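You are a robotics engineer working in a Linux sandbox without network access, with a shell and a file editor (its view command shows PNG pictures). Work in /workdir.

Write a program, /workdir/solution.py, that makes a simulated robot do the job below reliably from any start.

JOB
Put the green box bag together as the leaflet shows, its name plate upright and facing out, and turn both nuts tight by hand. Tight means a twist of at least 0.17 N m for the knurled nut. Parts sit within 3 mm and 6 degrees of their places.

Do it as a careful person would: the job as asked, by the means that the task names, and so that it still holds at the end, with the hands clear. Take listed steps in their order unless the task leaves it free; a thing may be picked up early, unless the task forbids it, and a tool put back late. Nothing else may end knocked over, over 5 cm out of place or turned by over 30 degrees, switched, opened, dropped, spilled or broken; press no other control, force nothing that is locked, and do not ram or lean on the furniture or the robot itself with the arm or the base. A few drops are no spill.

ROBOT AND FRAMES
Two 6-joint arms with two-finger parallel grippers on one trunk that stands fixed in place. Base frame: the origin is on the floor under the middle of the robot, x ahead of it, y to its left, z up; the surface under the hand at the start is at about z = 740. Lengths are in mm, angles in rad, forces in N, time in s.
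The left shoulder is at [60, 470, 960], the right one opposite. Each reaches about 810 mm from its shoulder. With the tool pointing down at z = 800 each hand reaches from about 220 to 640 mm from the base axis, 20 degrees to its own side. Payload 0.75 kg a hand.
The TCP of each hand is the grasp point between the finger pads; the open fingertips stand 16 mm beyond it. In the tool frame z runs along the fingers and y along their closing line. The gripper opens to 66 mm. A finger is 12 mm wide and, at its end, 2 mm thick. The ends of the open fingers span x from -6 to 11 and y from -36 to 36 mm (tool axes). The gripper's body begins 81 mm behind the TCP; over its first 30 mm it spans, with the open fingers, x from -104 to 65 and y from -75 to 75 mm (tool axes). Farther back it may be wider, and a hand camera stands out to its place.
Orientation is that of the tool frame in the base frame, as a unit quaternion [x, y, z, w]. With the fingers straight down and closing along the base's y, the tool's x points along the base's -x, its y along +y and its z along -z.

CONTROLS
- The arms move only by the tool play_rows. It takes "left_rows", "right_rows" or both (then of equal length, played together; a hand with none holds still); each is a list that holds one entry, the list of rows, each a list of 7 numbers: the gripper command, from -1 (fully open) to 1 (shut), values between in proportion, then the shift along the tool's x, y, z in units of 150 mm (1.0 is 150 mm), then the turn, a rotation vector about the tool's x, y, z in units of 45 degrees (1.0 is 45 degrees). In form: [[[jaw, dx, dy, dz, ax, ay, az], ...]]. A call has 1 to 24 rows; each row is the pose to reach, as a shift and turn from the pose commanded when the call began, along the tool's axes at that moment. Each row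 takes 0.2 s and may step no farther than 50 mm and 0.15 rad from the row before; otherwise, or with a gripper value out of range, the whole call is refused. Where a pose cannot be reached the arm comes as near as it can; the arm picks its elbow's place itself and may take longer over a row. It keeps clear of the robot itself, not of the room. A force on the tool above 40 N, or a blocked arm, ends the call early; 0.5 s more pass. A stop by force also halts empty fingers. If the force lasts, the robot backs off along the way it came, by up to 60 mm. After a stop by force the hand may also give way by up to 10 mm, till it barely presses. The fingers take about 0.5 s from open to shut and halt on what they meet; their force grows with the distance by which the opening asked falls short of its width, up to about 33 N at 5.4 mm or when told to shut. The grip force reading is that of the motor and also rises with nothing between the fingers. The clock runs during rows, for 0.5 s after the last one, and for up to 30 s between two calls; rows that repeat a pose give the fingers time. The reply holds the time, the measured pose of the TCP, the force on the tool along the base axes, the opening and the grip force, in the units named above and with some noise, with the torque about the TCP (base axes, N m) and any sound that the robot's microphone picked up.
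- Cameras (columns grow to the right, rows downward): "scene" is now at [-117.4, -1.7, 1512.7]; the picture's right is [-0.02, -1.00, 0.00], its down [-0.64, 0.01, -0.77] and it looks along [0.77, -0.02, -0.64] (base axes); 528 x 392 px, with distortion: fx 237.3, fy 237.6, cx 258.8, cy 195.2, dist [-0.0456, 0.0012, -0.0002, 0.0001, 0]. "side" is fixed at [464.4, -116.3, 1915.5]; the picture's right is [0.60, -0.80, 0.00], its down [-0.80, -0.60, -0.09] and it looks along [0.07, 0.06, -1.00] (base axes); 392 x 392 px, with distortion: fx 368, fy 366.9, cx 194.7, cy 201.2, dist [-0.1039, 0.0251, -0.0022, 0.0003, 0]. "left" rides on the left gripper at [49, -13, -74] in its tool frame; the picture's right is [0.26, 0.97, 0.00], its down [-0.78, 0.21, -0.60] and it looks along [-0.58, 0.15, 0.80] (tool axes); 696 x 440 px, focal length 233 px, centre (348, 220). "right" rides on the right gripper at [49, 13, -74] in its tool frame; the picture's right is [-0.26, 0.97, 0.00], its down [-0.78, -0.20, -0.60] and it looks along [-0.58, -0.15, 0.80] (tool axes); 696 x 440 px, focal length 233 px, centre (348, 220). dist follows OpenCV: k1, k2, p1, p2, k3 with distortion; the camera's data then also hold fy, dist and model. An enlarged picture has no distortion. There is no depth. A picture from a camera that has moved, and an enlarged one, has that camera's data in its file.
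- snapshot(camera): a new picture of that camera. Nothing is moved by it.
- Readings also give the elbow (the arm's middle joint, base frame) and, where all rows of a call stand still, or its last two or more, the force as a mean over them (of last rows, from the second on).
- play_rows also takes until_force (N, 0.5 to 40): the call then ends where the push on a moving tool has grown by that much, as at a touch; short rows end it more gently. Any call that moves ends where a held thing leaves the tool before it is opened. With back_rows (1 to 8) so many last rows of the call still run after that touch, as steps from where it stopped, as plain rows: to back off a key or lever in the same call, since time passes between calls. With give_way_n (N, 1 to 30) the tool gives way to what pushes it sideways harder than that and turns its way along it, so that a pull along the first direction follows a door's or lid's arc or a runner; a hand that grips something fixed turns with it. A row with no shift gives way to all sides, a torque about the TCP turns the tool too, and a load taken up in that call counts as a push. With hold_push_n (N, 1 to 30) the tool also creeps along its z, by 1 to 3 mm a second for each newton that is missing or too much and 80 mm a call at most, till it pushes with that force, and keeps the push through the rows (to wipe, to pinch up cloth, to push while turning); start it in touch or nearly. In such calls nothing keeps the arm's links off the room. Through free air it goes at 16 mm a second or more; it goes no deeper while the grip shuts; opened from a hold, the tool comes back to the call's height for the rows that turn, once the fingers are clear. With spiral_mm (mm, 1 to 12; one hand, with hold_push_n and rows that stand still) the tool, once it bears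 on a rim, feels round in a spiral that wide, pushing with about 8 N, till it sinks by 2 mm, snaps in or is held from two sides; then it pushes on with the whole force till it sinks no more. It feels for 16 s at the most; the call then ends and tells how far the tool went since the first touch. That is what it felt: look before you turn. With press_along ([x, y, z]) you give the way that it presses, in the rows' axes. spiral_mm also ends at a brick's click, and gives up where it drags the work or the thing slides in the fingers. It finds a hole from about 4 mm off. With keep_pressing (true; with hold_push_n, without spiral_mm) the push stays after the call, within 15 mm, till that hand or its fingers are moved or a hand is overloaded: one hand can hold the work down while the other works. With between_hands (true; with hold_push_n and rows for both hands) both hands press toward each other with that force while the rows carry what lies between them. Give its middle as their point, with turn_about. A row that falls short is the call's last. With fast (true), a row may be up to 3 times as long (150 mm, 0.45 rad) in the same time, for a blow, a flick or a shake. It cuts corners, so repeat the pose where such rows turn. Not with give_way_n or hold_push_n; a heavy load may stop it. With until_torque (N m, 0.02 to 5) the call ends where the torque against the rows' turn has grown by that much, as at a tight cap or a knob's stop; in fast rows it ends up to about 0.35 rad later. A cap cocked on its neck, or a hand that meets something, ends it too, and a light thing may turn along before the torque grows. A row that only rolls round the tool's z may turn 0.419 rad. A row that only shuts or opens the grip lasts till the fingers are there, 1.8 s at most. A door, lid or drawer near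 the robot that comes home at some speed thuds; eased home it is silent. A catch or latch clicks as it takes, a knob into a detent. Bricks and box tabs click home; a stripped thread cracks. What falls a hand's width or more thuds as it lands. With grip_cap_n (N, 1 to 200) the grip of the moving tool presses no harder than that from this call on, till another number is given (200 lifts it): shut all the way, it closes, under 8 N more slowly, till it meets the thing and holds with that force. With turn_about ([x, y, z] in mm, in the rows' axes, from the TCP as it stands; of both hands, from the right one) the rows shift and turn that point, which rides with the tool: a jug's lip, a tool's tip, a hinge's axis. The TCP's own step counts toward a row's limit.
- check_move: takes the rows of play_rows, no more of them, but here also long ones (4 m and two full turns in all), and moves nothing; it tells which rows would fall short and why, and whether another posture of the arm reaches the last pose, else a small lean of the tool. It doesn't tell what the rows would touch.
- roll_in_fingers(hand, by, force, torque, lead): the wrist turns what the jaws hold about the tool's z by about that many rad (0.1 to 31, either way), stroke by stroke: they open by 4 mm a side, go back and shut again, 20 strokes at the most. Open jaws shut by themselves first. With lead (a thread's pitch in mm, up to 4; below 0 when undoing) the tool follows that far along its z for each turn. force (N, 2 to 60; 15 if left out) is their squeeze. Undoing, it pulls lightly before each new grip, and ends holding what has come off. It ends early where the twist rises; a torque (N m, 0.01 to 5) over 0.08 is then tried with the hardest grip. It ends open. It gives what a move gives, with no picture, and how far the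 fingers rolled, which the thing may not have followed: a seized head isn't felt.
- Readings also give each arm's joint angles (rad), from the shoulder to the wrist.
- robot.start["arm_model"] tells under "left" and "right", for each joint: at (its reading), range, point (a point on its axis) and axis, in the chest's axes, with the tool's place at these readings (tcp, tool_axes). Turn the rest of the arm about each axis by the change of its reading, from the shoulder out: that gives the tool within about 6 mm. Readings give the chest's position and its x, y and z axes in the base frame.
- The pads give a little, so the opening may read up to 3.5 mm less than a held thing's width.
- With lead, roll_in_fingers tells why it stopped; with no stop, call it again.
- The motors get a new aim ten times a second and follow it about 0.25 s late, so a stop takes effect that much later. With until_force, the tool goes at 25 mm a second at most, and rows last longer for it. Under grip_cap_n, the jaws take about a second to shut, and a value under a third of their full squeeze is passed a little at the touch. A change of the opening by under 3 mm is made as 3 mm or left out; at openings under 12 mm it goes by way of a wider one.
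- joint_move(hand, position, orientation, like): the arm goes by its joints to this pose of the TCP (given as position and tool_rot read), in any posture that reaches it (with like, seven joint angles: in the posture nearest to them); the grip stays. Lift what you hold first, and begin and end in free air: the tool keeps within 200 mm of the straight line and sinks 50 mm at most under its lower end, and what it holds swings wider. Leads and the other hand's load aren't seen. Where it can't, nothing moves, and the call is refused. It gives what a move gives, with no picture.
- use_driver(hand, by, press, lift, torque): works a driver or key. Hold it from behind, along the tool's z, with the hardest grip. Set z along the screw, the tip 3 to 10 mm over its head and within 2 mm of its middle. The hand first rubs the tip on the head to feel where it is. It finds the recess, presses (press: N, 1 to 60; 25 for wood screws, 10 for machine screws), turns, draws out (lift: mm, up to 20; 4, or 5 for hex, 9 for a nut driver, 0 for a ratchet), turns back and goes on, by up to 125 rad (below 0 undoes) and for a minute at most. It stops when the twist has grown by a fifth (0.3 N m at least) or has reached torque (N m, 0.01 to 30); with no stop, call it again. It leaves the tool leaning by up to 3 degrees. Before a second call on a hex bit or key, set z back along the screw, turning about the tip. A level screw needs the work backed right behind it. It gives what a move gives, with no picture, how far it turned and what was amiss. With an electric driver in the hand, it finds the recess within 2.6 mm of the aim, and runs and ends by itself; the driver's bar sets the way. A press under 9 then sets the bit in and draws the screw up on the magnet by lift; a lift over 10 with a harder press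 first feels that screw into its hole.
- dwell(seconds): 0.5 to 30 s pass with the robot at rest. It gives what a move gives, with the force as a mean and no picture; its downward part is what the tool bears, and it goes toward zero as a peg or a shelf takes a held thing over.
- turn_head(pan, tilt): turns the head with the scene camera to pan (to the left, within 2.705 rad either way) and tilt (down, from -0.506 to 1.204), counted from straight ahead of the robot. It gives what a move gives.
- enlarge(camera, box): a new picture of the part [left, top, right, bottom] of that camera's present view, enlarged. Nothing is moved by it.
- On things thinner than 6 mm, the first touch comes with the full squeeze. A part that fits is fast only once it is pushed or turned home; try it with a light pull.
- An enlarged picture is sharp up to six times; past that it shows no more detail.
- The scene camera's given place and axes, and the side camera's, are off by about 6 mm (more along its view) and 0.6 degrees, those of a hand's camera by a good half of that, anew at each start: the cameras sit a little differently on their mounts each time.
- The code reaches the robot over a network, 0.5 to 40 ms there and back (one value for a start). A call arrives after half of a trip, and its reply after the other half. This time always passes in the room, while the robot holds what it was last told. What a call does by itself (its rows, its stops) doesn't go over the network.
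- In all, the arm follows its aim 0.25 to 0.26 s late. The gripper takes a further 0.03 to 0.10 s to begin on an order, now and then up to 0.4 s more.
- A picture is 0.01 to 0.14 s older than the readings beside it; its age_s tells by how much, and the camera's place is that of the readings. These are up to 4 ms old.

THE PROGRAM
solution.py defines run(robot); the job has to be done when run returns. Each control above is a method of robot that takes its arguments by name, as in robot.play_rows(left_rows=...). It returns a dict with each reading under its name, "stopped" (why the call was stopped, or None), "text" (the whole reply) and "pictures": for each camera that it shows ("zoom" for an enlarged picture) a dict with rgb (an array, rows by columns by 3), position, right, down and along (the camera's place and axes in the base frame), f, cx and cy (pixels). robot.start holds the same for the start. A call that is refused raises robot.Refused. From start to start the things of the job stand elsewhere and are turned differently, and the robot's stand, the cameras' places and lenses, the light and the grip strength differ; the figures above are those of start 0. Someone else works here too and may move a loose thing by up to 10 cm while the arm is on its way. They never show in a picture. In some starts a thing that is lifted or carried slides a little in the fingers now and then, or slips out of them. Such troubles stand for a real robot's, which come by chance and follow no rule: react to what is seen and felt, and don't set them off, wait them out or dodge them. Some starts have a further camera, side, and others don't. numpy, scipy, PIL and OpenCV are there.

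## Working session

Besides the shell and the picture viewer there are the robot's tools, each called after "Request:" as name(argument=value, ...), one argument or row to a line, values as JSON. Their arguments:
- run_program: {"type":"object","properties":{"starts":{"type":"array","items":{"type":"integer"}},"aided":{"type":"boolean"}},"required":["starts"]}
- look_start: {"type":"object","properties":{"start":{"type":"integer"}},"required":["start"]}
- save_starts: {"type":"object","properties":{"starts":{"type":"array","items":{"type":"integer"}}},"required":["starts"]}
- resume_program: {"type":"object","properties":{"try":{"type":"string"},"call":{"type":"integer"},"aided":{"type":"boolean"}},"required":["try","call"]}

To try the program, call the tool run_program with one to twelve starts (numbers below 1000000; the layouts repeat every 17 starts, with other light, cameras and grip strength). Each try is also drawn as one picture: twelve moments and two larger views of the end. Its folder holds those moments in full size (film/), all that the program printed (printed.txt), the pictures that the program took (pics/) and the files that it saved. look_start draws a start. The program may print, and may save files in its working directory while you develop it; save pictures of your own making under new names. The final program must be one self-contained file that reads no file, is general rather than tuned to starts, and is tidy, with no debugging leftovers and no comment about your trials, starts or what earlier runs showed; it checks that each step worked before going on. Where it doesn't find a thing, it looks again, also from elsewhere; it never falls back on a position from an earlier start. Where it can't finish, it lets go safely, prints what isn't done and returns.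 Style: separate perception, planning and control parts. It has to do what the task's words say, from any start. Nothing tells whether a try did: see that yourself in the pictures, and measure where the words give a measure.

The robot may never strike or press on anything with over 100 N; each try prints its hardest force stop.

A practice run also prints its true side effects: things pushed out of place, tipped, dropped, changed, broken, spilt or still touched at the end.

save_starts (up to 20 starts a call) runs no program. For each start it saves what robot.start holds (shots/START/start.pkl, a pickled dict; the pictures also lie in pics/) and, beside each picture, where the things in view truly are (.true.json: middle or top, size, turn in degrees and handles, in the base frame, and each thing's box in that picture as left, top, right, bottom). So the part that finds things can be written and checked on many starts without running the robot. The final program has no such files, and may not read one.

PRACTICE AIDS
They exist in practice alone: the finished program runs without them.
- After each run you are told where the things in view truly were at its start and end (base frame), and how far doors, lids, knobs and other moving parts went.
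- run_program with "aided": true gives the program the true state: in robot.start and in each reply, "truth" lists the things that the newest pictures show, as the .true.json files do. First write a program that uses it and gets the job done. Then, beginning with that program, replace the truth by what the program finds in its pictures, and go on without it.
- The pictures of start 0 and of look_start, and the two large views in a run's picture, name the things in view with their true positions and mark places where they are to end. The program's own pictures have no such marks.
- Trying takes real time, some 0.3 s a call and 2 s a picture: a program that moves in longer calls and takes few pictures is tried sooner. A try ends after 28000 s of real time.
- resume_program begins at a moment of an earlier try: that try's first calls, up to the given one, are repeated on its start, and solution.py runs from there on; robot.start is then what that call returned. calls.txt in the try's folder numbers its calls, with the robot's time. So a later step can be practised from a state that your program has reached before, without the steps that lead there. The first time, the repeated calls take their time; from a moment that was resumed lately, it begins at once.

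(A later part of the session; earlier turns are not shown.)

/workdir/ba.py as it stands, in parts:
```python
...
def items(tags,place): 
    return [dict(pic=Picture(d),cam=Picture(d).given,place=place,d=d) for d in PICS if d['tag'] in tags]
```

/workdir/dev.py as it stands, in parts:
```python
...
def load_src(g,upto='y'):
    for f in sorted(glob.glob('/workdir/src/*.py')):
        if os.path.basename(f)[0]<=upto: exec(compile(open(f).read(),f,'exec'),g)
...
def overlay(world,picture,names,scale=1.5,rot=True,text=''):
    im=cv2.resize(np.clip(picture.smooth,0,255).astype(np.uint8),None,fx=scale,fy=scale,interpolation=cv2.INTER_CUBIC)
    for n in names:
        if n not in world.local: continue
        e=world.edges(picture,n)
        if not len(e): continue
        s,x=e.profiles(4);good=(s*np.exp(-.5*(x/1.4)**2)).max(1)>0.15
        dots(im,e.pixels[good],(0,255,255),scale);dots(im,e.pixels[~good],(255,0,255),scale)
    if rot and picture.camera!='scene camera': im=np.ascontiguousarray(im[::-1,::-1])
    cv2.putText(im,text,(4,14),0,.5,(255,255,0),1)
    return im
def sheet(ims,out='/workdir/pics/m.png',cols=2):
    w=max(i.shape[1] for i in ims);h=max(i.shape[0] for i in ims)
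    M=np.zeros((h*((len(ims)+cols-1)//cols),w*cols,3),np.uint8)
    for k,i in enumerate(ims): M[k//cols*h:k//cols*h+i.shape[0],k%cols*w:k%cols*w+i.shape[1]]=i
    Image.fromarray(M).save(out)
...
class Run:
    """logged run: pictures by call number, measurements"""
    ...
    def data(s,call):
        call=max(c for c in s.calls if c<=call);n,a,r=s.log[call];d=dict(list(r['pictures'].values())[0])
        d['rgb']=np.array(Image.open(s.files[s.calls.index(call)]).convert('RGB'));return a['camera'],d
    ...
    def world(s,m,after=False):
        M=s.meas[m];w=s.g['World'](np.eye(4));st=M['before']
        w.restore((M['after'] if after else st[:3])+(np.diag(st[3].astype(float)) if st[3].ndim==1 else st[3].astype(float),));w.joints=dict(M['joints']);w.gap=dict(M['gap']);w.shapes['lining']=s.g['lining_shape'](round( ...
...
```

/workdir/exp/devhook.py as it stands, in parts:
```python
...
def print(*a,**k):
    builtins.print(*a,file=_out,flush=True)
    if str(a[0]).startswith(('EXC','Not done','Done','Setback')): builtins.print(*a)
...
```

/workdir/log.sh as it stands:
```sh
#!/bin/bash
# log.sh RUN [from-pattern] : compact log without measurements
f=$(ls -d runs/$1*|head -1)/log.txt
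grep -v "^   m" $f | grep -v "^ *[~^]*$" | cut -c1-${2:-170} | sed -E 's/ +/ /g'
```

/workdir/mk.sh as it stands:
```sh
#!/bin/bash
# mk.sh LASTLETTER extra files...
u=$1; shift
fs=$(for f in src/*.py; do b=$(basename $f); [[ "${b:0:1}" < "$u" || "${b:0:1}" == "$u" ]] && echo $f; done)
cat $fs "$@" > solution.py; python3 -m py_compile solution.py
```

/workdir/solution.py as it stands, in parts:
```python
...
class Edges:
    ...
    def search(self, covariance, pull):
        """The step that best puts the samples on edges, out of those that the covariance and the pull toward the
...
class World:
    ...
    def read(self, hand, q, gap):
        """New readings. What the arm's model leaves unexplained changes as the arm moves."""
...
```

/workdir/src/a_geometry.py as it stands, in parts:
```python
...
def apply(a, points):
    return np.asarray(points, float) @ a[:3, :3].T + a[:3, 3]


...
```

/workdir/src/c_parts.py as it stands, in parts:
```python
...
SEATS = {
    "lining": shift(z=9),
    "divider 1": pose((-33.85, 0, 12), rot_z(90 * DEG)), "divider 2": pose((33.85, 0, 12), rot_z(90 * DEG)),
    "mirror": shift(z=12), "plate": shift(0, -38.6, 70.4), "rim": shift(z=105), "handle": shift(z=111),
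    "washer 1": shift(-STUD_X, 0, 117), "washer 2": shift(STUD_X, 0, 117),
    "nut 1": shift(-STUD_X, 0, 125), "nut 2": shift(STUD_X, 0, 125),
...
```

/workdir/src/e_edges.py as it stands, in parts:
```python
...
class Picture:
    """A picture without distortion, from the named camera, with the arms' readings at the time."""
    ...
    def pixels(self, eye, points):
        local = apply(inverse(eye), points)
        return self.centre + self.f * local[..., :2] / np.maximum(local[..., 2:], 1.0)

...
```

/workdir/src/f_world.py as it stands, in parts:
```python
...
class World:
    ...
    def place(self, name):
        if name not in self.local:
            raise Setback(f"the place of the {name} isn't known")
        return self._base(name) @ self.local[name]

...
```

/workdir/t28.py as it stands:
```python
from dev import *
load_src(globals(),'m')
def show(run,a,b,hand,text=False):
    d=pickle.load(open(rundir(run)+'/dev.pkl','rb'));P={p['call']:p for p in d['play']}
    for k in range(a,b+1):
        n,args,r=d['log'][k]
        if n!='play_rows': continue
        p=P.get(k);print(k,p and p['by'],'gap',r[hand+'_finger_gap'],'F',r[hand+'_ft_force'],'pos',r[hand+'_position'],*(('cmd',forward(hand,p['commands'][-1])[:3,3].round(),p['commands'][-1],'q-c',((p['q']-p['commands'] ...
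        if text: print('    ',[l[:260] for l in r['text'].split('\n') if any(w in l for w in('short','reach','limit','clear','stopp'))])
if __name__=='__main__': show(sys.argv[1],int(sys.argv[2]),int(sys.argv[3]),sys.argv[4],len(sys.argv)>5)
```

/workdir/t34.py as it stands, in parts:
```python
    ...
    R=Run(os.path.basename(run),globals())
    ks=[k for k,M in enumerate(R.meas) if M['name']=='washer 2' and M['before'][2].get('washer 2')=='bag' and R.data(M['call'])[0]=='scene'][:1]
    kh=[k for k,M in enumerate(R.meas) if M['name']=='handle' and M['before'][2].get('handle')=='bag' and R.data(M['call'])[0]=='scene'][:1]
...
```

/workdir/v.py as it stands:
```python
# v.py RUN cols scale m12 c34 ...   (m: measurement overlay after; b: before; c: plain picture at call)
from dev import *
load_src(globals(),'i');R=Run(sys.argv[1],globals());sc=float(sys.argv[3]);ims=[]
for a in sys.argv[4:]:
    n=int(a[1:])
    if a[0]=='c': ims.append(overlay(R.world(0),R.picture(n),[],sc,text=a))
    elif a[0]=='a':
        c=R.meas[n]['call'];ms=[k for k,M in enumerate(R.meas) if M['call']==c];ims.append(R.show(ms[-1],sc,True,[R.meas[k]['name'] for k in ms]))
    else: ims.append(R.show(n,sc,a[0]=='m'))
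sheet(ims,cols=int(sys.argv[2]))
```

```bash
cd /workdir && cat > t36.py <<'E'
from dev import *
load_src(globals(),'i');ims=[]
for run in sorted(glob.glob(f'runs/{sys.argv[1]}_*')):
    R=Run(os.path.basename(run),globals())
    k=[k for k,M in enumerate(R.meas) if M['name']=='washer 2' and M['before'][2].get('washer 2')=='bag' and R.data(M['call'])[0]=='scene'][0]
    w=R.world(k,True);cam,d=R.data(R.meas[k]['call']);p=Picture(cam,d)
    px=p.pixels(w.place('scene camera'),apply(w.place('bag')@SEATS['plate'],[(-32,-2,36),(32,-2,36),(32,-2,-4),(-32,-2,-4)])).astype(np.float32)
    H=cv2.getPerspectiveTransform(px,np.float32([(0,0),(256,0),(256,160),(0,160)]))
    im=cv2.warpPerspective(d['rgb'][...,:3],H,(256,160),flags=cv2.INTER_CUBIC);im=np.clip(im*(150/np.percentile(im[60:110,50:200],90)),0,255).astype(np.uint8)
    cv2.putText(im,run.split('_')[1],(4,14),0,.5,(255,255,255),1);ims.append(im)
sheet(ims,cols=5)
E
python3 t36.py 039; for r in runs/039*; do echo -n "${r#runs/039_} "; grep -B1 -h "== tighten" <(grep "_turn_firmly\|== tighten" $r/log.txt) | grep _turn | awk '{printf "%s %s %s | ", $(NF-2),$(NF-1),$NF}'; echo; done; ./log.sh 039_start31 200 | grep -v "settle\|_sinks_to\|review_table\|SOUND\|likely_spots\|_take_anew\|_turn_firmly\|move_by\|STOP" | cut -c1-150 | sed -n '8,75p'
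```

```text
start29 18 14 10 | 20 32 35 | 
start30 23.7 0 34 | 33 31 34 | 
start31 21 31 38 | 32 32 37 | 
start32 21 29 36 | 29 33 37 | 
start33 23.1 0 48 | 11 26 34 | 
start34 13 31 37 | 10 23 35 | 
start35 22.9 0 34 | 13 31 40 | 
start36 5 23 37 | 24 22 17 | 
start38 21 29 39 | 26 32 35 | 
start45 20 33 38 | 31 29 37 | 
 height_in_bag c87-88 0s nut 1 None
 identify c114-114 7s nut 1 True [365. 152. 740.] tilt 0 yaw -0 unread set() m2.00 e0.99 t0 | m1.99 e0.98 t1 | m1.88 e0.89 t74
 relay c117-117 1s nut 2 picks 371 right lean 30 pinch [ 0. 0. 10.5] w25 cost 3.6 goal [ 400. -245. 740.] tilt 0 yaw -105
 take c117-129 0s nut 2 right lean 30 gap 24.0 off [ 0.76 0.03 -0.1 0.15 -0.21 0.09]
 set_down c129-138 2s right F [1.5, 0.7, -2.9]
 take c144-164 2s bag left lean 0 gap 26.5 off [-0.9 -0. -3.18 0. -0.08 0. ]
 set_down c164-172 1s left F [-0.4, -0.3, -2.2]
== bring_bag c84-178 27s () t=316 clock 357.5 
 take c181-198 1s lining left lean 35 gap 49.5 off [-3.04 -2.81 0.02 1.54 -0.79 1.51]
== _seating c198-198 0s left lean 35 pinch [ 0. 0. 86.] w61 cost 2.8 goal [0. 0. 0. slip 2.3 2.3
 _engage c201-220 2s True height 77.4
Setback: the left arm was stopped: stopped in row 5 (left hand): the held thing left the tool; the commanded pose is now the measured one
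 height_in_bag c233-240 1s lining -1.9
 height_in_bag c240-247 1s lining -1.9
== fit c230-247 4s ('lining',) t=435 clock 495.4 [ 0.23 -0.52 -1.92 0.29 0.09 -0.05]
 take c250-263 1s divider 1 left lean 0 gap 10.2 off [ 1.39 0.09 1.97 0.07 0.44 -0.78]
== _seating c263-263 0s left lean 0 pinch [ 0. 0. 80.] w12 cost 0.1 goal [0. 0. 0.] slip 2.1 0.9
 _engage c267-278 1s True height 77.1
 height_in_bag c288-289 0s divider 1 -1.2
== fit c247-289 8s ('divider 1',) t=515 clock 573.6 [ 0.37 -0.27 -1.24 0.05 0.66 0.01]
 take c292-307 1s divider 2 left lean 0 gap 10.0 off [ 3.44 1.13 -0.33 -0.72 0.3 -0.46]
== _seating c307-307 0s left lean 0 pinch [ 0. 0. 80.] w12 cost 0.1 goal [0. 0. 0.] slip 3.0 0.9
 _engage c311-320 1s True height 75.4
 height_in_bag c330-331 0s divider 2 -1.1
== fit c289-331 7s ('divider 2',) t=589 clock 650.7 [ 0.62 -0.29 -1.08 0.03 0.28 -0.18]
 take c334-353 1s mirror left lean 0 gap 4.0 off [ 1.59 -0.05 -0.35 -0.21 0.16 -0.22]
== _seating c353-353 0s left lean 0 pinch [ 0. 0. 78.] w4.9 cost 0.0 goal [0. 0. 0. slip 1.5 0.3
 _engage c356-371 2s True height 74.2
 height_in_bag c380-381 0s mirror 0.0
== fit c331-381 7s ('mirror',) t=676 clock 743.4 [ 0.43 -0.02 0.02 -0. 0.37 0.11]
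 take c384-402 0s plate left lean 5 gap 3.0 off [ 1.12 -0.22 -1.71 -0.19 -0.04 -0.26]
== _seating c402-402 0s left lean 5 pinch [ 0. 0. 27.] w3.5 cost 2.1 goal [0. 0. 0. slip 2.1 0.3
 _engage c405-429 1s False height 21.2
 _engage c432-457 1s False height 21.2
Setback: the plate isn't held the way that was planned
== _seating c469-469 0s NONE slip 3.5 23.7
 relay c469-469 1s plate picks 1 left lean 5 pinch [ 0. 0. 27.] w3.5 cost 2.6 goal [402. 59. 747.] tilt 43 yaw -6
 set_down c469-478 1s left F [3.1, -1.3, -2.1]
 height_in_bag c484-485 0s plate None
 READ plate right camera c 508 [0] True
 identify c511-511 4s plate True [400. 53. 741.] tilt 90 yaw -7 unread {'divider 1', 'divider 2'} m2.08 e0.97 t90 | m2.08 e0.96 t90 | m2.07 e0.95 t90
 take c511-525 0s plate left lean 40 gap 48.8 off [-0.74 0.07 1.43 -0.61 -0.47 0.15]
== _seating c525-525 0s left lean 40 pinch [ 0. -2.65 26. ] w50 cost 3.3 goal [0. slip 1.4 0.8
 _engage c529-541 0s False height 24.4
 _engage c544-552 0s False height 24.6
 _engage c555-561 0s False height 24.8
 _engage c564-585 1s True height 18.3
 height_in_bag c592-593 0s plate None
Setback: the plate isn't seen in its place
 height_in_bag c598-599 0s plate None
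 READ plate left camera c 622 [3] True
 identify c625-625 3s plate True [178. 66. 741.] tilt 90 yaw -83 unread {'divider 1', 'divider 2'} m1.99 e1.00 t91 | m1.99 e1.00 t91 | m1.99 e1.00 t91
 push c625-625 1s plate None None 
 anywhere c625-625 1s bag right lean 0 pinch [95. 0. 92.] w30 cost 0.1 goal [ 333. -348. 740.] tilt 0 yaw -60
 take c625-637 0s bag right lean 0 gap 30.5 off [-1.66 -0. -0.36 0. -0.38 0. ]
 set_down c637-644 1s right F [0.1, -0.2, -1.9]
Setback: no hand gets at the plate
 height_in_bag c651-652 0s plate None
 READ plate right camera c 675 [0] True
 identify c678-678 3s plate True [177. 66. 742.] tilt 90 yaw -83 unread {'divider 1', 'divider 2'} m2.05 e0.99 t90 | m2.05 e0.99 t90 | m2.05 e0.98 t90
 relay c681-681 0s plate picks 25 left lean 30 pinch [ 0. -2.65 26. ] w50 cost 7.2 goal [484. 253. 742.] tilt 90 yaw 120
 take c681-695 0s plate left lean 30 gap 49.0 off [-0.44 0.01 1.57 -0.42 0.62 -0.01]
Setback: the left arm was stopped: stopped in row 14 (left hand): the held thing left the tool; the commanded pose is now the measured one
 height_in_bag c707-708 0s plate None
 READ plate left camera c 729 [0] True
 identify c732-732 3s plate True [456. 229. 741.] tilt 90 yaw 94 unread {'divider 1', 'divider 2'} m2.10 e0.98 t90 | m2.08 e0.97 t90 | m2.08 e0.97 t90
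 take c735-746 0s bag right lean 0 gap 30.8 off [-0.23 0. -0.2 -0. -0. -0. ]
 set_down c746-755 1s right F [1.3, 0.6, -1.3]
```

View /workdir/pics/m.png

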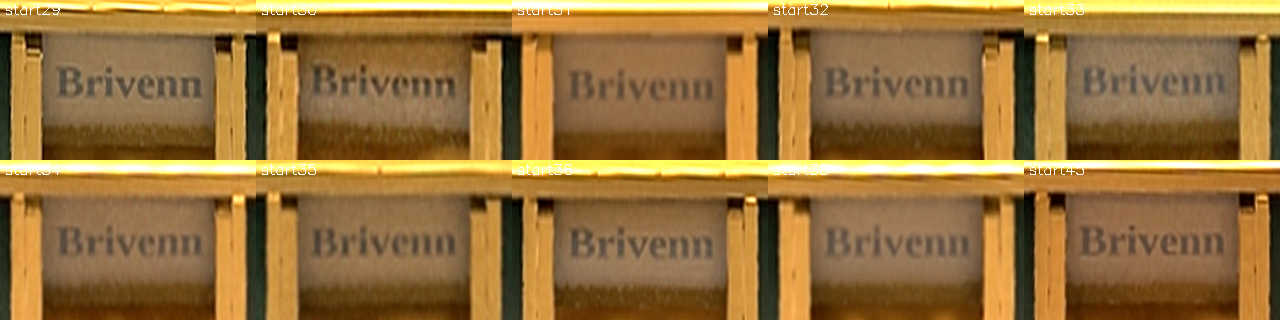

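```bash
cd /workdir && for s in 29 36; do grep "_turn_firmly\|== tighten\|_take_anew" runs/039_start$s/log.txt | sed -n '/_turn_firmly/,$p' | sed -E 's/ +/ /g; s/.*_turn_firmly.*gap [0-9.]+ /   /; s/_take_anew c[0-9-]+ [0-9]s //; s/bag.*//' | awk '/^ *nut/{printf "%s %s", $2, $0 ~ /hand/ ? "" : ""; next} {print}' | cut -c1-130; done; awk '/take c384-402/,/_seating c469/' runs/039_start31/log.txt | grep -v "bag 0\|bag 1" | cut -c1-130 | sed -E 's/ +/ /g'; grep -n "def lead_in" -A22 src/j_plans.py
```

```text
   0 1 2 0 3 0 0 3 0 5 5 -1 4 6 2 2 7 4 7
1.4    0 7 6 7 9 7 5 14 10 8 5 5 6 10 7 11 5 8 7
1.2    0 25 21 25 17 15
1.2    0 26 24 21 22 17 12
1.1    0 28 21 17
1.1    0 21 23 22 18 14 10
== tighten c691-817 4s ('nut 1',) t=2215 clock 1434.4 [-0.08 -0.09 1.13 -0.22 -0.17 0. ]
-0.8    0 2 5 3 5 -2 10 20 15 20 32 35
== tighten c817-871 2s ('nut 2',) t=2397 clock 1530.3 [-0.06 -0.02 -0.76 -0.06 -0.04 0. ]
   0 4 12 11 10 8 1 4 4 2 1 2 -2 2 4 6 6 7 6
1.3    0 4 4 6 3 8 7 6 8 6 8 8 9 8 9 8 14 21 28 26
1.2    0 11 15 11 3 14 10 8 10 12 5 23 37
== tighten c719-831 4s ('nut 1',) t=2303 clock 1510.9 [ 0. -0.42 1.21 0.09 -0.04 0. ]
1.6    0 -1 6 1 5 5 6 7 6 5 2 2 0 2 4 4 3 7 0
1.4    0 0 2 4 2 2 2 5 5 2 5 2 4 8 6 7 4 4 4
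1.3    0 8 3 8 5 3 6 9 8 6 8 8 12 12 17 17 15 13 3 -4
1.2    0 27 18 27 27 17
1.1    0 30 28 24 18
1.1    0 30 29 27 27 17
1.1    0 31 31 26 24 22 17
== tighten c831-982 4s ('nut 2',) t=2910 clock 1689.5 [-0.11 -0.11 1.13 -0.03 -0.16 0. ]
 take c384-402 0s plate left lean 5 gap 3.0 off [ 1.12 -0.22 -1.71 -0.19 -0.04 -0.26]
== _seating c402-402 0s left lean 5 pinch [ 0. 0. 27.] w3.5 cost 2.1 goal [0. 0. 0. slip 2.1 0.3
 m221 c405 left f483 plate 0.92 -0.3 -0.3 -0.0 0.2 -0.0 0.0
 settle c405-413 0s True miss [0.8 0.96] sag [-1. 21. 6. -2. 2. -0.]
 m224 c415 left f505 plate 0.83 -0.0 -0.1 -0.0 0.0 -0.1 0.1
 settle c415-424 0s True miss [0.62 0.67] sag [-0. 22. 4. -1. 6. 0.]
 m227 c426 left f512 plate 0.86 -0.0 -0.0 -0.0 0.0 -0.1 0.1
 _sinks_to c426-427 0s True [0.67 0.35] Fz 1.5
 _sinks_to c427-429 0s False [4.29 4.81] Fz 2.0
 _engage c405-429 1s False height 21.2
 m230 c432 left f476 plate 0.95 0.2 -0.1 -0.1 -0.1 -1.3 -0.4
 settle c432-438 0s True miss [0.67 0.39] sag [-2. 20. 9. -2. 2. 0.]
 m233 c440 left f513 plate 0.79 0.0 0.1 0.1 0.1 -0.3 0.2
 m234 c440 left f513 plate 0.97 2.3 0.0 0.4 -0.1 -7.0 -0.1
 settle c440-446 0s True miss [0.75 1.1 ] sag [-2. 24. 1. -0. 4. -2.]
 m236 c447 scene f1422 plate 0.90 0.3 -0.2 -2.4 -0.2 -0.2 0.1
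 m238 c448 left f529 plate 0.81 -0.0 0.0 0.1 -0.1 -0.1 0.0
 settle c448-452 0s True miss [0.46 0.99] sag [-0. 24. 4. -1. 5. -2.]
 m240 c453 scene f1426 plate 0.94 0.2 -0.0 -0.1 0.0 -0.2 -0.0
 m242 c454 left f542 plate 0.78 0.0 0.0 0.0 -0.0 -0.1 -0.0
 m243 c454 left f542 plate 0.82 0.6 0.1 -0.1 -0.1 -1.8 -0.5
 m244 c454 left f542 plate 0.84 0.8 0.3 -1.3 -0.2 -1.7 -0.6
 _sinks_to c454-455 0s True [1.45 3.14] Fz 0.6
 _sinks_to c455-457 0s False [2.8 4.77] Fz 2.7
 _engage c432-457 1s False height 21.2
 m247 c460 left f511 plate 0.83 0.2 0.1 0.3 -0.3 -0.6 0.4
 settle c460-464 0s True miss [0.49 0.86] sag [-1. 22. 6. 0. 4. -4.]
 m249 c465 scene f1422 plate 0.57 0.2 -0.9 -2.0 -0.1 -0.4 0.1
 m250 c465 scene f1422 plate 0.80 0.3 -0.2 -2.7 0.3 -3.3 1.9
 m251 c465 scene f1422 plate 0.98 5.4 0.2 -0.9 0.5 -13.7 -0.0
 m253 c466 left f514 plate 0.82 -0.1 -0.1 -0.2 -0.7 -0.4 -0.1
Setback: the plate isn't held the way that was planned
== _seating c469-469 0s NONE slip 3.5 23.7
92:def lead_in(name, turned, corner):
93-    """Poses of a part, as against its seat, that bring it in. A snug part dips one lower corner in on a slant, until
94-    that lies against the wall, and comes upright as it sinks; so it finds its way from 2 mm off."""
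95-    fit, half = fit_of(name), kind_of(name).shape.high
96-    toward, snug = fit.snug * np.array([*corner, 0]), fit.snug.sum()
97-    drop = 5.5 if snug == 2 else 6.5
98-    tilt = np.array([-toward[1] * drop / (2 * half[1]), toward[0] * drop / (2 * half[0]), 0])
99-    stages = [(-3.1, -3, 1), (2.1, 7.5, 1)] + [(2.0, 12.5, 0.9)] * int(snug == 2) + [(0.5, drop * snug + 9, 0)]
100-    return [pose(toward * (half + aside) + (0, fit.bias, fit.entry - depth), turn(share * tilt))
101-            @ pose(-toward * half) @ turned for aside, depth, share in stages[:None if snug else 2]]
102-
103-
104-class Carry:
105-    """A hand, its grip, and where the part is to go: a pose over the table, or a turn in its seat. before: the
106-    carry that has to come first."""
107-
108-    def __init__(self, cost=np.inf, hand=None, grip=None, goal=None, before=None):
109-        self.cost, self.hand, self.grip, self.goal, self.before = cost, hand, grip, goal, before
110-
111-    def __lt__(self, rival):
112-        return self.cost < rival.cost
113-
114-    def first(self):
```

```bash
cd /workdir && grep "^   m" runs/039_start31/log.txt | awk '{c=substr($2,2)+0; if (c>=528 && c<=593) print}' | sed -E 's/ +/ /g' | cut -c1-80 | tail -32; python3 v.py 039_start31 3 0.66 a226 a227 a241 a242 a250 a253; python3 t28.py 039_start31 424 430 left | cut -c1-200
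```

```text
 m263 c529 left f525 bag 0.95 1.4 0.0 1.5 0.1 -0.2 0.1
 m264 c529 left f525 plate 0.95 -0.0 -0.0 -0.0 0.1 0.1 0.0
 m265 c537 scene f1422 bag 0.94 -0.0 -0.0 0.0 0.0 -0.0 -0.0
 m266 c538 left f632 bag 0.95 -0.0 -0.2 0.2 -0.1 -0.0 0.1
 m267 c538 left f632 plate 0.97 0.0 0.1 -0.0 0.3 -0.0 0.1
 m268 c543 scene f1422 bag 0.95 0.9 -1.3 0.0 0.0 0.0 -0.1
 m269 c544 left f558 bag 0.95 0.8 -0.0 0.3 -0.0 -0.1 0.1
 m270 c544 left f558 plate 0.83 0.1 -3.2 2.0 -4.8 -0.1 -0.4
 m271 c548 scene f1426 bag 0.94 0.1 -0.1 0.0 0.0 0.0 -0.0
 m272 c549 left f630 bag 0.89 0.3 -0.0 0.4 -0.0 -0.1 0.1
 m273 c549 left f630 plate 0.82 0.0 -0.1 0.2 -0.2 -0.0 0.1
 m274 c554 scene f1426 bag 0.94 1.6 -0.5 0.0 0.0 0.0 0.2
 m275 c555 left f532 bag 0.92 0.4 -0.3 0.2 -0.1 -0.1 0.1
 m276 c555 left f532 plate 0.88 0.2 -1.5 1.3 -2.5 -0.3 -0.1
 m277 c557 scene f1426 bag 0.94 0.0 -0.0 0.0 0.0 -0.0 -0.0
 m278 c558 left f647 bag 0.96 -0.2 0.0 0.4 0.0 0.0 0.1
 m279 c558 left f647 plate 0.87 0.0 -0.1 0.1 -0.3 -0.1 -0.0
 m280 c563 scene f1426 bag 0.95 1.6 -0.5 0.0 0.0 0.0 0.2
 m281 c564 left f521 bag 0.91 0.2 -0.2 0.2 -0.0 -0.0 0.1
 m282 c564 left f521 plate 0.85 0.1 -0.1 1.1 0.0 -0.2 0.1
 m283 c572 scene f1426 bag 0.92 0.0 -0.0 0.0 -0.0 0.0 -0.0
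 m284 c573 left f659 bag 0.95 -0.1 -0.1 0.2 -0.0 -0.0 0.0
 m285 c573 left f659 plate 0.85 0.0 0.1 0.1 0.3 -0.1 -0.0
 m286 c579 scene f1426 bag 0.95 0.0 -0.0 0.0 -0.0 0.0 -0.0
 m287 c580 left f652 bag 0.95 -0.0 -0.0 0.1 -0.0 -0.0 0.1
 m288 c580 left f652 plate 0.85 0.0 0.0 0.0 0.1 -0.0 -0.0
 m289 c584 scene f1426 bag 0.96 3.6 1.0 0.0 0.0 -0.0 0.7
 m290 c585 left f719 bag 0.87 0.2 -0.2 0.1 0.0 -0.0 0.1
 m291 c585 left f719 plate 0.90 0.2 0.9 0.4 1.5 -0.4 0.0
 m292 c593 scene f1426 bag 0.97 0.1 0.3 0.0 0.0 -0.0 0.0
 m293 c593 scene f1426 plate 0.31 0.0 0.0 0.0 0.0 0.0 0.0
 m294 c593 scene f1426 plate 0.31 0.0 0.0 0.0 0.0 0.0 0.0
424 settle gap 3.0 F [-1.7, 2.4, 0.2] pos [225.2, -15.5, 888.3] cmd [225. -21. 894.] [ 1.24  0.65  1.16  0.02  1.35 -0.34] q-c [-2.  7.  9. -3.  9. -4.]
427 follow gap 3.0 F [-1.1, 4.2, 1.5] pos [225.5, -21.3, 877.5] cmd [225. -26. 884.] [ 1.24  0.68  1.14  0.02  1.34 -0.33] q-c [-4.  7. 10.  1.  6. -4.]
428 None gap 3.0 F [0.6, -5.4, 1.4] pos [224.5, -17.8, 871.6]
429 follow gap 3.0 F [1.9, -6.2, 2.0] pos [224.6, -17.6, 871.5] cmd [228. -18. 886.] [ 1.21  0.55  1.36  0.07  1.1  -0.38] q-c [ 6. 31. -6.  0.  6.  2.]
430 follow gap 3.0 F [0.3, -1.0, -1.6] pos [224.7, -13.4, 895.5] cmd [228. -18. 919.] [ 1.22  0.51  1.31  0.06  1.19 -0.37] q-c [ 1. 36. 16.  6. -4. -6.]
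```

View /workdir/pics/m.png

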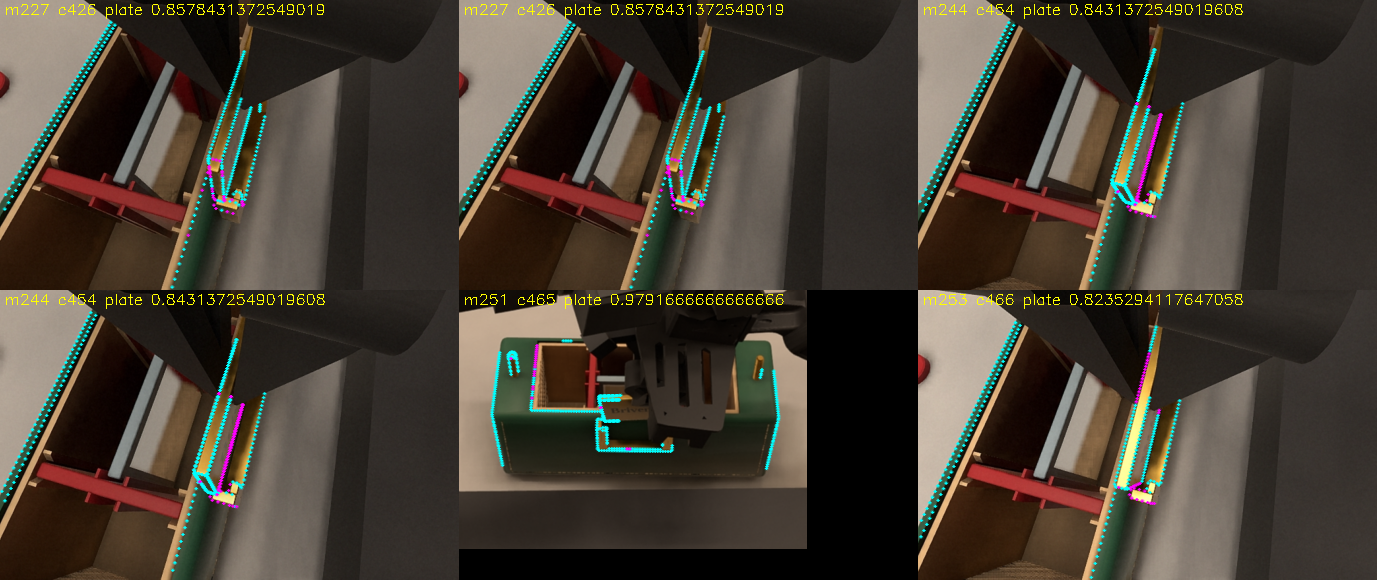

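```bash
cd /workdir; for r in runs/03[789]*; do awk -v r=$r '/_seating/{p=$0} /^ take/{part=$4} /_sinks_to/{last=$0} /_engage.*False|_takes.*False/{sub(/ +/,"",last); print r, part, $0, "<-", last}' $r/log.txt; done | sed -E 's/ +/ /g; s/runs.//' | cut -c1-150; echo; for r in runs/03[789]*; do awk '/^ take/{part=$4} /_sinks_to/{gsub(/[\[\]]/," "); print part, $6, $8}' $r/log.txt; done | python3 -c "
import sys,collections,numpy as np
D=collections.defaultdict(list)
for l in sys.stdin:
    a=l.split();D[a[0]].append((float(a[1]),float(a[2])))
for k,v in D.items():
    v=np.array(v);print(k,len(v),'short',np.percentile(v[:,0],[50,90,97,100]).round(1),'Fz',np.percentile(v[:,1],[50,90,97,100]).round(1))"
```

```text
038_start21 mirror _engage c290-307 1s False height 90.0 <- _sinks_to c306-307 0s False [1.01 4.5 ] Fz 4.8
038_start21 nut _takes c1345-1351 0s False height 8.9 <- _sinks_to c539-540 0s True [0.47 0.23] Fz 9.6
038_start22 mirror _engage c220-230 2s False height 91.6 <- _sinks_to c229-230 0s False [1.57 6.22] Fz 5.0
038_start27 lining _engage c109-116 1s False height 80.4 <- _sinks_to c115-116 0s False [2.72 5.41] Fz -0.9
039_start29 plate _engage c270-278 0s False height 23.6 <- _sinks_to c276-278 0s False [3.16 7.05] Fz 3.7
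039_start31 plate _engage c405-429 1s False height 21.2 <- _sinks_to c427-429 0s False [4.29 4.81] Fz 2.0
039_start31 plate _engage c432-457 1s False height 21.2 <- _sinks_to c455-457 0s False [2.8 4.77] Fz 2.7
039_start31 plate _engage c529-541 0s False height 24.4 <- _sinks_to c539-541 0s False [4.03 7.87] Fz 2.2
039_start31 plate _engage c544-552 0s False height 24.6 <- _sinks_to c550-552 0s False [2.81 7.9 ] Fz 2.4
039_start31 plate _engage c555-561 0s False height 24.8 <- _sinks_to c559-561 0s False [3.4 8.24] Fz 1.7
039_start32 nut _takes c561-567 0s False height 8.8 <- _sinks_to c535-536 0s True [1.49 0.79] Fz 1.2
039_start34 divider _engage c196-211 1s False height 83.4 <- _sinks_to c209-211 0s False [5.14 6.15] Fz 2.2
039_start34 plate _engage c306-319 1s False height 24.1 <- _sinks_to c317-319 0s False [3.31 7.71] Fz 5.6
039_start38 divider _engage c211-241 2s False height 82.3 <- _sinks_to c239-241 0s False [4.74 4.87] Fz 2.7

lining 114 short [1.5 3.1 4.8 5.4] Fz [0.1 1.2 1.5 3.5]
divider 220 short [1.  2.  3.3 6.2] Fz [ 1.1  2.3  8.6 11.6]
mirror 92 short [1.4 2.6 3.6 6.2] Fz [0.6 1.9 4.8 6.2]
plate 71 short [1.2 4.2 7.9 8.2] Fz [0.4 2.7 5.3 8.3]
rim 36 short [1.1 1.8 2.3 3.2] Fz [0.2 1.3 1.9 2.8]
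handle 34 short [0.7 1.8 1.9 2.6] Fz [ 0.8 10.1 10.8 11. ]
washer 72 short [0.6 1.1 1.6 1.6] Fz [ 1.4  3.3  9.7 10.2]
```

```bash
cd /workdir && sed -n '1,91p;114,354p' src/j_plans.py
```

```text
# =============================================================================
# Planning: which hand takes a part, how, and where to
# =============================================================================

LIFT, STAND_OFF, RUN_IN = 28.0, 25.0, 15.0
FINGER_PLAY = 1.2
MOST_SLANT, EASY_SLANT = 51 * DEG, 35 * DEG
RELAY_COST = 5.0
WORK_PLACE = pose((264, 12, TABLE), rot_z(-90 * DEG))  # where both arms reach the bag well


def in_work_place(name, place):
    points = apply(inverse(WORK_PLACE) @ place, kind_of(name).shape.cloud)
    return (np.abs(points[:, :2]) < (165, 95)).all(1).any()


def depth_in(shape, tool, opening):
    """How far the tool, given in a shape's frame, has to back off until its fingers are clear of that."""
    points = apply(inverse(tool), shape.cloud)
    near = (np.abs(points[:, :2] - PAD[:2]) < (30, opening / 2 + 30)).all(1)
    return FINGER_TIP[0, 2] - points[near, 2].min(initial=FINGER_TIP[0, 2])


class Grip:
    """A way to hold a part: the tool's pose in the part's frame. A nut is held close to the wrist's own axis."""

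    def __init__(self, shape, pinch, lean, flipped, on_axis):
        corner_drop = 5 * (abs(np.cos(lean)) + abs(np.sin(lean)) - 1)
        pad = PAD * [0.3, 1, 1] if on_axis else PAD
        self.tool = (pinch.frame @ shift(z=-corner_drop) @ pose(axes=rot_y(lean) @ rot_z(np.pi * flipped))
                     @ pose(-pad))
        self.pinch, self.lean, self.width = pinch, abs(lean), pinch.width
        self.opening, self.parting = min(pinch.width + 20, WIDEST), min(pinch.width + 10, WIDEST)
        self.depth = depth_in(shape, self.tool, self.opening)

    def slid_to(self, tool):
        grip = copy(self)
        grip.tool = tool
        return grip

    def clears(self, shape):
        """Whether the hand touches the part with its pads alone."""
        fingers = [body for gap in (self.width + 3, self.opening) for body in finger_bodies(self.tool, gap)]
        return (HAND_BODY.distance(apply(inverse(self.tool), shape.cloud), 10) > 7
                and all(finger.distance(apply(inverse(place), shape.cloud), 1.0) > 0.5 for finger, place in fingers))


@lru_cache(None)
def all_grips(kind):
    grips = [Grip(kind.shape, pinch, lean, flipped, kind is KINDS["nut"] and lean == 0) for pinch in kind.pinches
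             for lean in np.r_[-50:51:5] * DEG for flipped in (0, 1)]
    return [grip for grip in grips if grip.clears(kind.shape)]


def gripping_pose(shape, place, grip):
    """The tool's pose for a grip. Beside a thin part that lies on the table, the fingertips touch down."""
    tool = place @ grip.tool
    if apply(place, shape.hull)[:, 2].max() < TABLE + 8.5 and np.ptp(shape.hull @ place[2, :3]) < 7:
        tool = raised(tool, TABLE - 1 - apply(tool, fingertips(grip.opening))[:, 2].min())
    return tool


def slant(tool):
    return np.arccos(np.clip(-tool[2, 2], -1, 1))


def within_reach(hand, point, reach=680.0):
    """Whether a point over the table isn't plainly too far for a hand."""
    return norm((point - SHOULDER[hand])[:2]) < reach


def safe_tilt(shape, place):
    """From how far over a part falls back into the way it lies at a place."""
    size = np.ptp(shape.hull @ (rot_z(-yaw_of(place)) @ place[:3, :3]).T, axis=0)
    return 0.6 * np.arctan2(size[:2].min(), size[2])


def seat_of(world, name):
    """Where a part belongs, going by what it slides into."""
    seats = [world.place(host) @ inverse(SEATS.get(host, np.eye(4))) @ SEATS[name] for host in fit_of(name).hosts]
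    return nudged(seats[0], step_between(seats[0], seats[-1]) / 2)


def ways_round(name):
    """The turns that make no difference to a part."""
    kind = kind_of(name)
    return [pose(axes=rot_z(a)) for a in np.arange(12) * 30 * DEG] if kind.is_round else kind.alike


    def first(self):
        return self.before.first() if self.before else self


class Planner:
    """Plans for one part."""

    def __init__(self, world, name, banned=()):
        self.world, self.name, self.kind, self.banned = world, name, kind_of(name), banned
        self.around = {hand: Surroundings(world, hand, [name, *world.riding_on(name)]) for hand in HANDS}
        self.seatings = {}

    def _cost(self, hand, tool, grip, gap, rise, finger_room=2.0):
        """Of having the tool here, if it can also rise and back off from here."""
        top, back, around = raised(tool, rise), backed(tool, grip.depth + STAND_OFF), self.around[hand]
        if norm(apply(top, (0, 0, -TOOL_LENGTH)) - SHOULDER[hand]) > 615 or not around.reaches(top):
            return np.inf
        cost = around.cost(tool, gap, finger_room)
        return cost if cost < np.inf and around.cost(back, gap, 0.0) < np.inf else np.inf

    def _grips(self, place, wanted=lambda grip: True):
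        """The ways to take the part from a place, the most upright first: (least cost, hand, grip)."""
        slants = [(slant(place @ grip.tool), grip) for grip in all_grips(self.kind) if wanted(grip)]
        grips = [(grip.pinch.cost + (max(grip.lean, angle) / (20 * DEG)) ** 2, grip) for angle, grip in slants
                 if angle < MOST_SLANT]
        hands = [hand for hand in HANDS if within_reach(hand, apply(place, self.kind.shape.middle), 830)]
        return [(cost, hand, grip) for cost, grip in sorted(grips, key=lambda pair: pair[0])
                for hand in hands if (hand, grip) not in self.banned]

    def _pick_cost(self, hand, grip, place):
        return self._cost(hand, gripping_pose(self.kind.shape, place, grip), grip, grip.opening, 50)

    def picks(self, place, before=None):
        """All the ways in which the part can be taken from a place, the best first."""
        spent = before.cost + RELAY_COST if before else 0.0
        picks = [Carry(spent + least + self._pick_cost(hand, grip, place), hand, grip, None, before)
                 for least, hand, grip in self._grips(place)]
        return sorted(pick for pick in picks if pick.cost < np.inf)

    # --- to the seat ----------------------------------------------------------------------------------------

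    def release_height(self, hand, tool, gap):
        """How far above its seat the part has to be let go, for the fingers to stay clear."""
        fit = fit_of(self.name)
        heights = np.arange(fit.last, np.clip(fit.entry - 12, 1, 30), 1.5)
        return next((h for h in heights if min(self.around[hand].finger_room(raised(tool, h), g)
                                               for g in (gap - 10, gap)) >= FINGER_PLAY), None)

    def _fit_to_seat(self, grip):
        """A nut has to be held on the wrist's axis."""
        nut = inverse(grip.tool) @ pose(grip.pinch.frame[:3, 3])
        return grip.pinch.steady and (self.name not in NUTS or (slant(nut) < 4.5 * DEG and norm(nut[:2, 3]) < 3.5))

    def seating(self, hand, grip):
        """The best way round to bring the part to its seat."""
        best, seat, rise = Carry(), seat_of(self.world, self.name), fit_of(self.name).entry + LIFT
        for turned in ways_round(self.name) if self._fit_to_seat(grip) else ():
            tool = seat @ turned @ grip.tool
            if slant(tool) < MOST_SLANT + 2 * DEG and self.around[hand].reaches(raised(tool, rise)):
                height = self.release_height(hand, tool, grip.parting)
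                if height is not None:
                    cost = self._cost(hand, raised(tool, height), grip, grip.parting, rise - height, FINGER_PLAY)
                    best = min(best, Carry(cost + height / 10, hand, grip, turned))
        return best

    def to_seat(self, place):
        best, seat = Carry(), seat_of(self.world, self.name)
        hands = [hand for hand in HANDS if within_reach(hand, seat[:3, 3], 580)]
        for least, hand, grip in self._grips(place, self._fit_to_seat):
            if least > best.cost - 0.5:
                break
            known = self.seatings.get((hand, grip), Carry(0.0))
            cost = least + self._pick_cost(hand, grip, place) if hand in hands and known.cost < np.inf else np.inf
            if cost < best.cost - 0.5:
                known = self.seatings[hand, grip] = known if known.hand else self.seating(hand, grip)
                best = min(best, Carry(cost + known.cost, hand, grip, known.goal))
        return best

    # --- to a place on the table ----------------------------------------------------------------------------

    def _letting_go(self, grip, place):
        """The pose in which to let the part go so that it comes to lie at a place: tilted, if that spares the hand
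        a steep slant."""
        if self.kind.is_round:
            place = place @ pose(axes=rot_z(-np.arctan2(grip.tool[1, 1], grip.tool[0, 1])))
        tool = place @ grip.tool
        if slant(tool) <= EASY_SLANT:
            return place
        tilt = min(slant(tool) - EASY_SLANT, safe_tilt(self.kind.shape, place)) * unit(np.cross(UP, tool[:3, 2]))
        middle = apply(place, self.kind.shape.middle)
        return on_table(self.kind.shape, pose(middle, turn(tilt)) @ pose(-middle) @ place)

    def to_place(self, picks, place):
        best, steepest, tried = Carry(), MOST_SLANT + safe_tilt(self.kind.shape, place), set()
        for pick in picks:
            if pick.cost > best.cost - 0.5:
                break
            if self.kind.is_round or slant(place @ pick.grip.tool) < steepest:
                goal = self._letting_go(pick.grip, place)
                tool, tilt = goal @ pick.grip.tool, np.arccos(min(goal[2, :3] @ place[2, :3], 1))
                key = pick.hand, *tool.round(2).flat
                if slant(tool) < MOST_SLANT and key not in tried:
                    tried.add(key)
                    cost = pick.cost + 3 * tilt + self._cost(pick.hand, tool, pick.grip, pick.grip.parting, 50)
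                    best = min(best, Carry(cost, pick.hand, pick.grip, goal, pick.before))
        return best

    def room_at(self, place):
        before_robot = apply(place, self.kind.shape.hull)[:, 0].min() - BASE_PLATE.high[0]
        return self.kind.shape.distance(apply(inverse(place), self.around["left"].things), min(before_robot, 60.0))

    def _rests(self):
        """The ways in which the part lies safely, round its middle, and no more upset than it has to be."""
        shape = self.kind.shape
        rests = [rest @ alike for rest in self.kind.rests if safe_tilt(shape, rest) > 11 * DEG
                 for alike in self.kind.alike[:1 if is_upright(rest) else None]]
        most = max(tilt_of(rests[0]), min(tilt_of(self.world.place(self.name)), 90 * DEG)) + 30 * DEG
        rests = [rest for rest in rests if tilt_of(rest) < most]
        return [pose(-apply(rest, shape.middle) * [1, 1, 0]) @ rest for rest in rests]

    def _free_places(self, hands):
        """For the spots on the table that one of some hands gets to, the handiest first: the poses in which the part
        lies free there."""
        y, rests = -SEATS.get(self.name, np.eye(4))[0, 3], self._rests()
        handy = np.array([400.0, 240.0 * np.sign(y if abs(y) > 60 else self.world.place(self.name)[1, 3]), TABLE])
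        spots, taken = box(range(260, 620, 35), range(-420, 421, 35), (TABLE,)), []
        for spot in spots[np.argsort(norm(spots - handy))]:
            if all(norm(spot - used) > 50 for used in taken) and any(within_reach(hand, spot) for hand in hands):
                places = [pose(spot, rot_z(yaw)) @ rest for rest in rests for yaw in np.arange(12) * 30 * DEG]
                places = [place for place in places if self.room_at(place) > 35 and not in_work_place(self.name, place)]
                if len(places) > 2:
                    taken.append(spot)
                    yield places

    def _to_free_places(self, picks):
        """For each of some handy spots that the picks lead to: (carry, place) pairs, the best first."""
        for places in islice(self._free_places({pick.hand for pick in picks}), 14):
            carries = [(self.to_place(picks, place), place) for place in places]
            if any(carry.hand for carry, _ in carries):
                yield sorted((pair for pair in carries if pair[0].hand), key=lambda pair: pair[0])

    def anywhere(self, picks):
        return next((carries[0][0] for carries in self._to_free_places(picks)), Carry())

    def relay(self, picks):
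        """The first of the carries, from place to place on the table, after which the part can go to its seat."""
        for _ in range(3):
            reached, ways = [], []
            for carries in self._to_free_places(picks):
                reached.append(carries)
                costs = ((carry.cost + self.to_seat(place).cost, carry) for carry, place in carries)
                ways += islice((way for way in costs if way[0] < np.inf), 2)
                if len(ways) >= 5:
                    break
            if ways:
                return min(ways)[1].first()
            onward = [pair for carries in reached[:2] for pair in carries[::len(carries) // 9 + 1]]
            picks = sorted(pick for carry, place in onward for pick in self.picks(place, carry))
            picks = sorted({(pick.hand, pick.grip): pick for pick in picks[::-1]}.values())
        return Carry()

    # --- out of a corner ------------------------------------------------------------------------------------

    def _pushed(self, place, spot, way):
        """The poses that the part goes through as a fingertip pushes it at a spot; off its middle, that turns it."""
        shape = self.kind.shape
        girth = np.mean(norm(((shape.cloud - shape.middle) @ place[:3, :3].T)[:, :2]) ** 2) / 2
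        for k in range(8):
            at = spot + way * k / 8
            arm = (at - apply(place, shape.middle)) * [1, 1, 0]
            place = pose(at + way / 8, turn(np.cross(arm, way / 8) / (girth + arm @ arm))) @ pose(-at) @ place
            yield place

    def _sides(self, place):
        """Spots along the top of the part's sides, each with the direction that leads out."""
        points, normals, _ = skin_of(self.kind)
        points, normals, sides = apply(place, points), unit(normals) @ place[:3, :3].T, []
        for k in np.argsort(-points[:, 2]):
            if abs(normals[k, 2]) < 0.5 and all(norm((points[k] - spot)[:2]) > 12 for spot, _ in sides):
                sides.append((points[k], unit(normals[k] * [1, 1, 0])))
        return sides

    def push(self, place):
        """How a fingertip can push the part to where it can be taken: the hand, its first pose, and its way."""
        pushes, least = [], min(self.room_at(place), 6) - 1
        for spot, out in self._sides(place):
            for length in (35, 70):
                places = list(self._pushed(place, spot, -length * out))
                turned = norm(step_between(place, places[-1])[3:])
                if turned < 70 * DEG and all(self.room_at(one) >= least for one in places):
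                    pushes.append((length / 7 + 20 * turned - self.room_at(places[-1]), spot, out, length, places[-1]))
        for _, spot, out, length, end in sorted(pushes, key=lambda push: push[0]):
            start = np.r_[(spot + RUN_IN * out)[:2], max(spot[2] - 10, TABLE - 0.5)]
            if len(self.picks(end)) > 2:
                touch = min(pressing_pose(self.world, hand, self.name, start, -(length + RUN_IN) * out) for hand in HANDS)
                if touch.hand:
                    return touch.hand, touch.goal, -(length + RUN_IN) * out
        return None, None, None


def viewing_pose(world, point, radius, height, sights):
    """The best hand and tool pose for a look at what lies within a radius of a point, with the fingers at a height
    over it. sights: the directions from which it has been seen already."""
    spots, bodies = circle(*point, 0.6 * radius, 12), world.bodies(world.things()) + [(BASE_PLATE, np.eye(4))]
    best = Carry()
    for hand in (hand for hand in HANDS if not world.riding_on(hand)):
        around = Surroundings(world, hand)
        for yaw, lean, more in box(np.arange(12) * 30 * DEG, np.r_[-15:46:15] * DEG, (0, 50, 100)):
            tool = pose(point, pointing_down(yaw, lean)) @ shift(15, 0, -height / np.cos(lean) - more)
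            cost = around.cost(tool, WIDEST, 20.0) + abs(lean) + more / 40
            if cost < best.cost:
                eye = (tool @ world.local[hand + " camera"])[:3, 3]
                cost += 10 * np.mean(cast(bodies, eye, spots - eye)[0] < 0.97)
                cost += sum(10 * max(unit(eye - point) @ sight - 0.65, 0) for sight in sights)
                best = min(best, Carry(cost, hand, goal=tool))
    return best.hand, best.goal


def pressing_pose(world, hand, name, spot, way=np.zeros(3)):
    """The best pose in which a hand's shut fingertips are at a spot on or beside a part, and can go a way from there."""
    whole, others, best = Surroundings(world, hand), Surroundings(world, hand, [name]), Carry()
    stops = [(whole, 0, 45), (whole, 0, 4), (others, 0.5, 4), (others, 1, 4), (others, 1, 45)]
    for yaw, lean, _ in box(np.arange(12) * 30 * DEG, np.r_[-45:46:15] * DEG, (0,)):
        tool = pose(spot, pointing_down(yaw, lean)) @ pose(-fingertips(0).mean(0))
        tool = raised(tool, spot[2] - apply(tool, fingertips(0))[:, 2].min())
        cost = 4 * abs(lean) + 3 * abs(tool[:3, 1] @ unit(np.cross(way, UP))) - 8 * min(tool[:3, 2] @ unit(way), 0)
        for around, share, rise in stops:
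            cost += around.cost(pose(share * way + rise * UP) @ tool, 0) if cost < best.cost else np.inf
        best = min(best, Carry(cost, hand, goal=tool))
    return best


def steadying_pose(world, hand, nut):
    """The best pose in which a hand holds the handle's arch on the side that is far from a nut, clear of the other
    hand however that rolls; and its cost."""
    around = Surroundings(world, hand, ["handle"], np.arange(12) * 30 * DEG)
    away, crown = -np.sign(world.relative("handle", nut)[0, 3]), next(p for p in KINDS["handle"].pinches if p.steady)
    tools = [world.place("handle") @ shift(z=3.3) @ pose(axes=rot_y(away * along)) @ shift(z=-3.3) @ grip.tool
             for along in np.r_[20:41:10] * DEG for grip in all_grips(KINDS["handle"]) if grip.pinch is crown]
    costs = [around.cost(tool, WIDEST) + slant(tool) if around.reaches(raised(tool, 50)) else np.inf for tool in tools]
    return min(costs), tools[np.argmin(costs)]
```

```bash
cd /workdir && ./mk.sh m && python3 - <<'E'
import ast,re,collections
s=open('solution.py').read();t=ast.parse(s)
uses=collections.Counter()
for n in ast.walk(t):
    if isinstance(n,ast.Name) and isinstance(n.ctx,ast.Load): uses[n.id]+=1
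    if isinstance(n,ast.Attribute) and isinstance(n.ctx,ast.Load): uses[n.attr]+=1
for n in ast.walk(t):
    if isinstance(n,(ast.FunctionDef,ast.ClassDef)) and not uses[n.name] and not n.name.startswith('__'): print('unused def',n.name)
    if isinstance(n,ast.Attribute) and isinstance(n.ctx,ast.Store) and not uses[n.attr]: print('unused attr',n.attr,n.lineno)
    if isinstance(n,(ast.Import,ast.ImportFrom)):
        for a in n.names:
            if not uses[a.asname or a.name]: print('unused import',a.name)
    if isinstance(n,ast.FunctionDef):
        loads={x.id for x in ast.walk(n) if isinstance(x,ast.Name) and isinstance(x.ctx,ast.Load)}
        for x in ast.walk(n):
            if isinstance(x,ast.Name) and isinstance(x.ctx,ast.Store) and x.id not in loads and x.id!='_': print('unused local',n.name,x.id)
        for a in n.args.args:
            if a.arg not in loads and a.arg!='self': print('unused arg',n.name,a.arg)
for n in t.body:
    if isinstance(n,ast.Assign):
        for x in ast.walk(n):
            if isinstance(x,ast.Name) and isinstance(x.ctx,ast.Store) and not uses[x.id]: print('unused global',x.id)
for i,l in enumerate(s.split('\n'),1):
    if len(l)>120: print(i,len(l),l.strip()[:60])
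print(len(s.split('\n')),'lines'); print([l for l in s.split('\n') if re.search(r'\b(print|open)\(',l)])
E
```

```text
unused local identify kind
unused global _
unused global _
448 126 + [Pinch((s * (width / 2 - 9), 0, z), Y, thickness, -s * X, 
471 131 "rim": Kind(rim_shape(), [Pinch((x, s * 34.5, 5.5), Y, 19, c
473 124 "handle": Kind(handle_shape(), [Pinch((0, 0, 67), rot_x(a * 
1067 124 columns.append((apply(place, inside), apply(place, outside),
1148 125 score += weight / len(points) * sum(level[i:i + rows, j:j + 
1181 123 origin, bodies = self.eye[:3, 3], [body for body in world.in
1196 121 self.maps = {reach: np.array([cv2.GaussianBlur(self._spread(
1208 122 facing = -np.einsum("npk,npk->np", normals.astype(np.float32
1286 124 steps = self.rng.normal(size=(len(places), 36, 6)) * size * 
1298 121 size, spots = min(norm(self.shape.high - self.shape.low) / 1
1301 123 places = self.climb(self._distinct(places, count, reach, (1 
1618 123 likeness = np.trace(changes[:, :3, :3], axis1=1, axis2=2) + 
1731 124 + [self.world.joints_for(self.hand, raised(tool, min(z - too
1748 122 ends = (self.world.place(self.hand), self.world.joints[self.
1751 123 legs = [[q] + [self._raised(tool, by) for by in np.linspace(
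2069 122 touch = min(pressing_pose(self.world, hand, self.name, start
2094 121 """The best pose in which a hand's shut fingertips are at a 
2296 123 orientation=Rotation.from_matrix(tool[:3, :3]).as_quat().tol
2464 122 self.arm.line(backed(self.arm.tool, depth_in(shape, self.wor
2799 128 pictures.append(self.eyes.picture(hand, np.vstack([circle(*p
2839 125 if norm(off[:2, 3]) < 3 and max(tilt_of(off), abs(yaw_of(off
3092 lines
['                print(f"Setback: {setback}")', '            print("Not done: " + ", ".join(step[0] for step in steps))', '            print("Done: the bag is put together, and both nuts are tight")']
```

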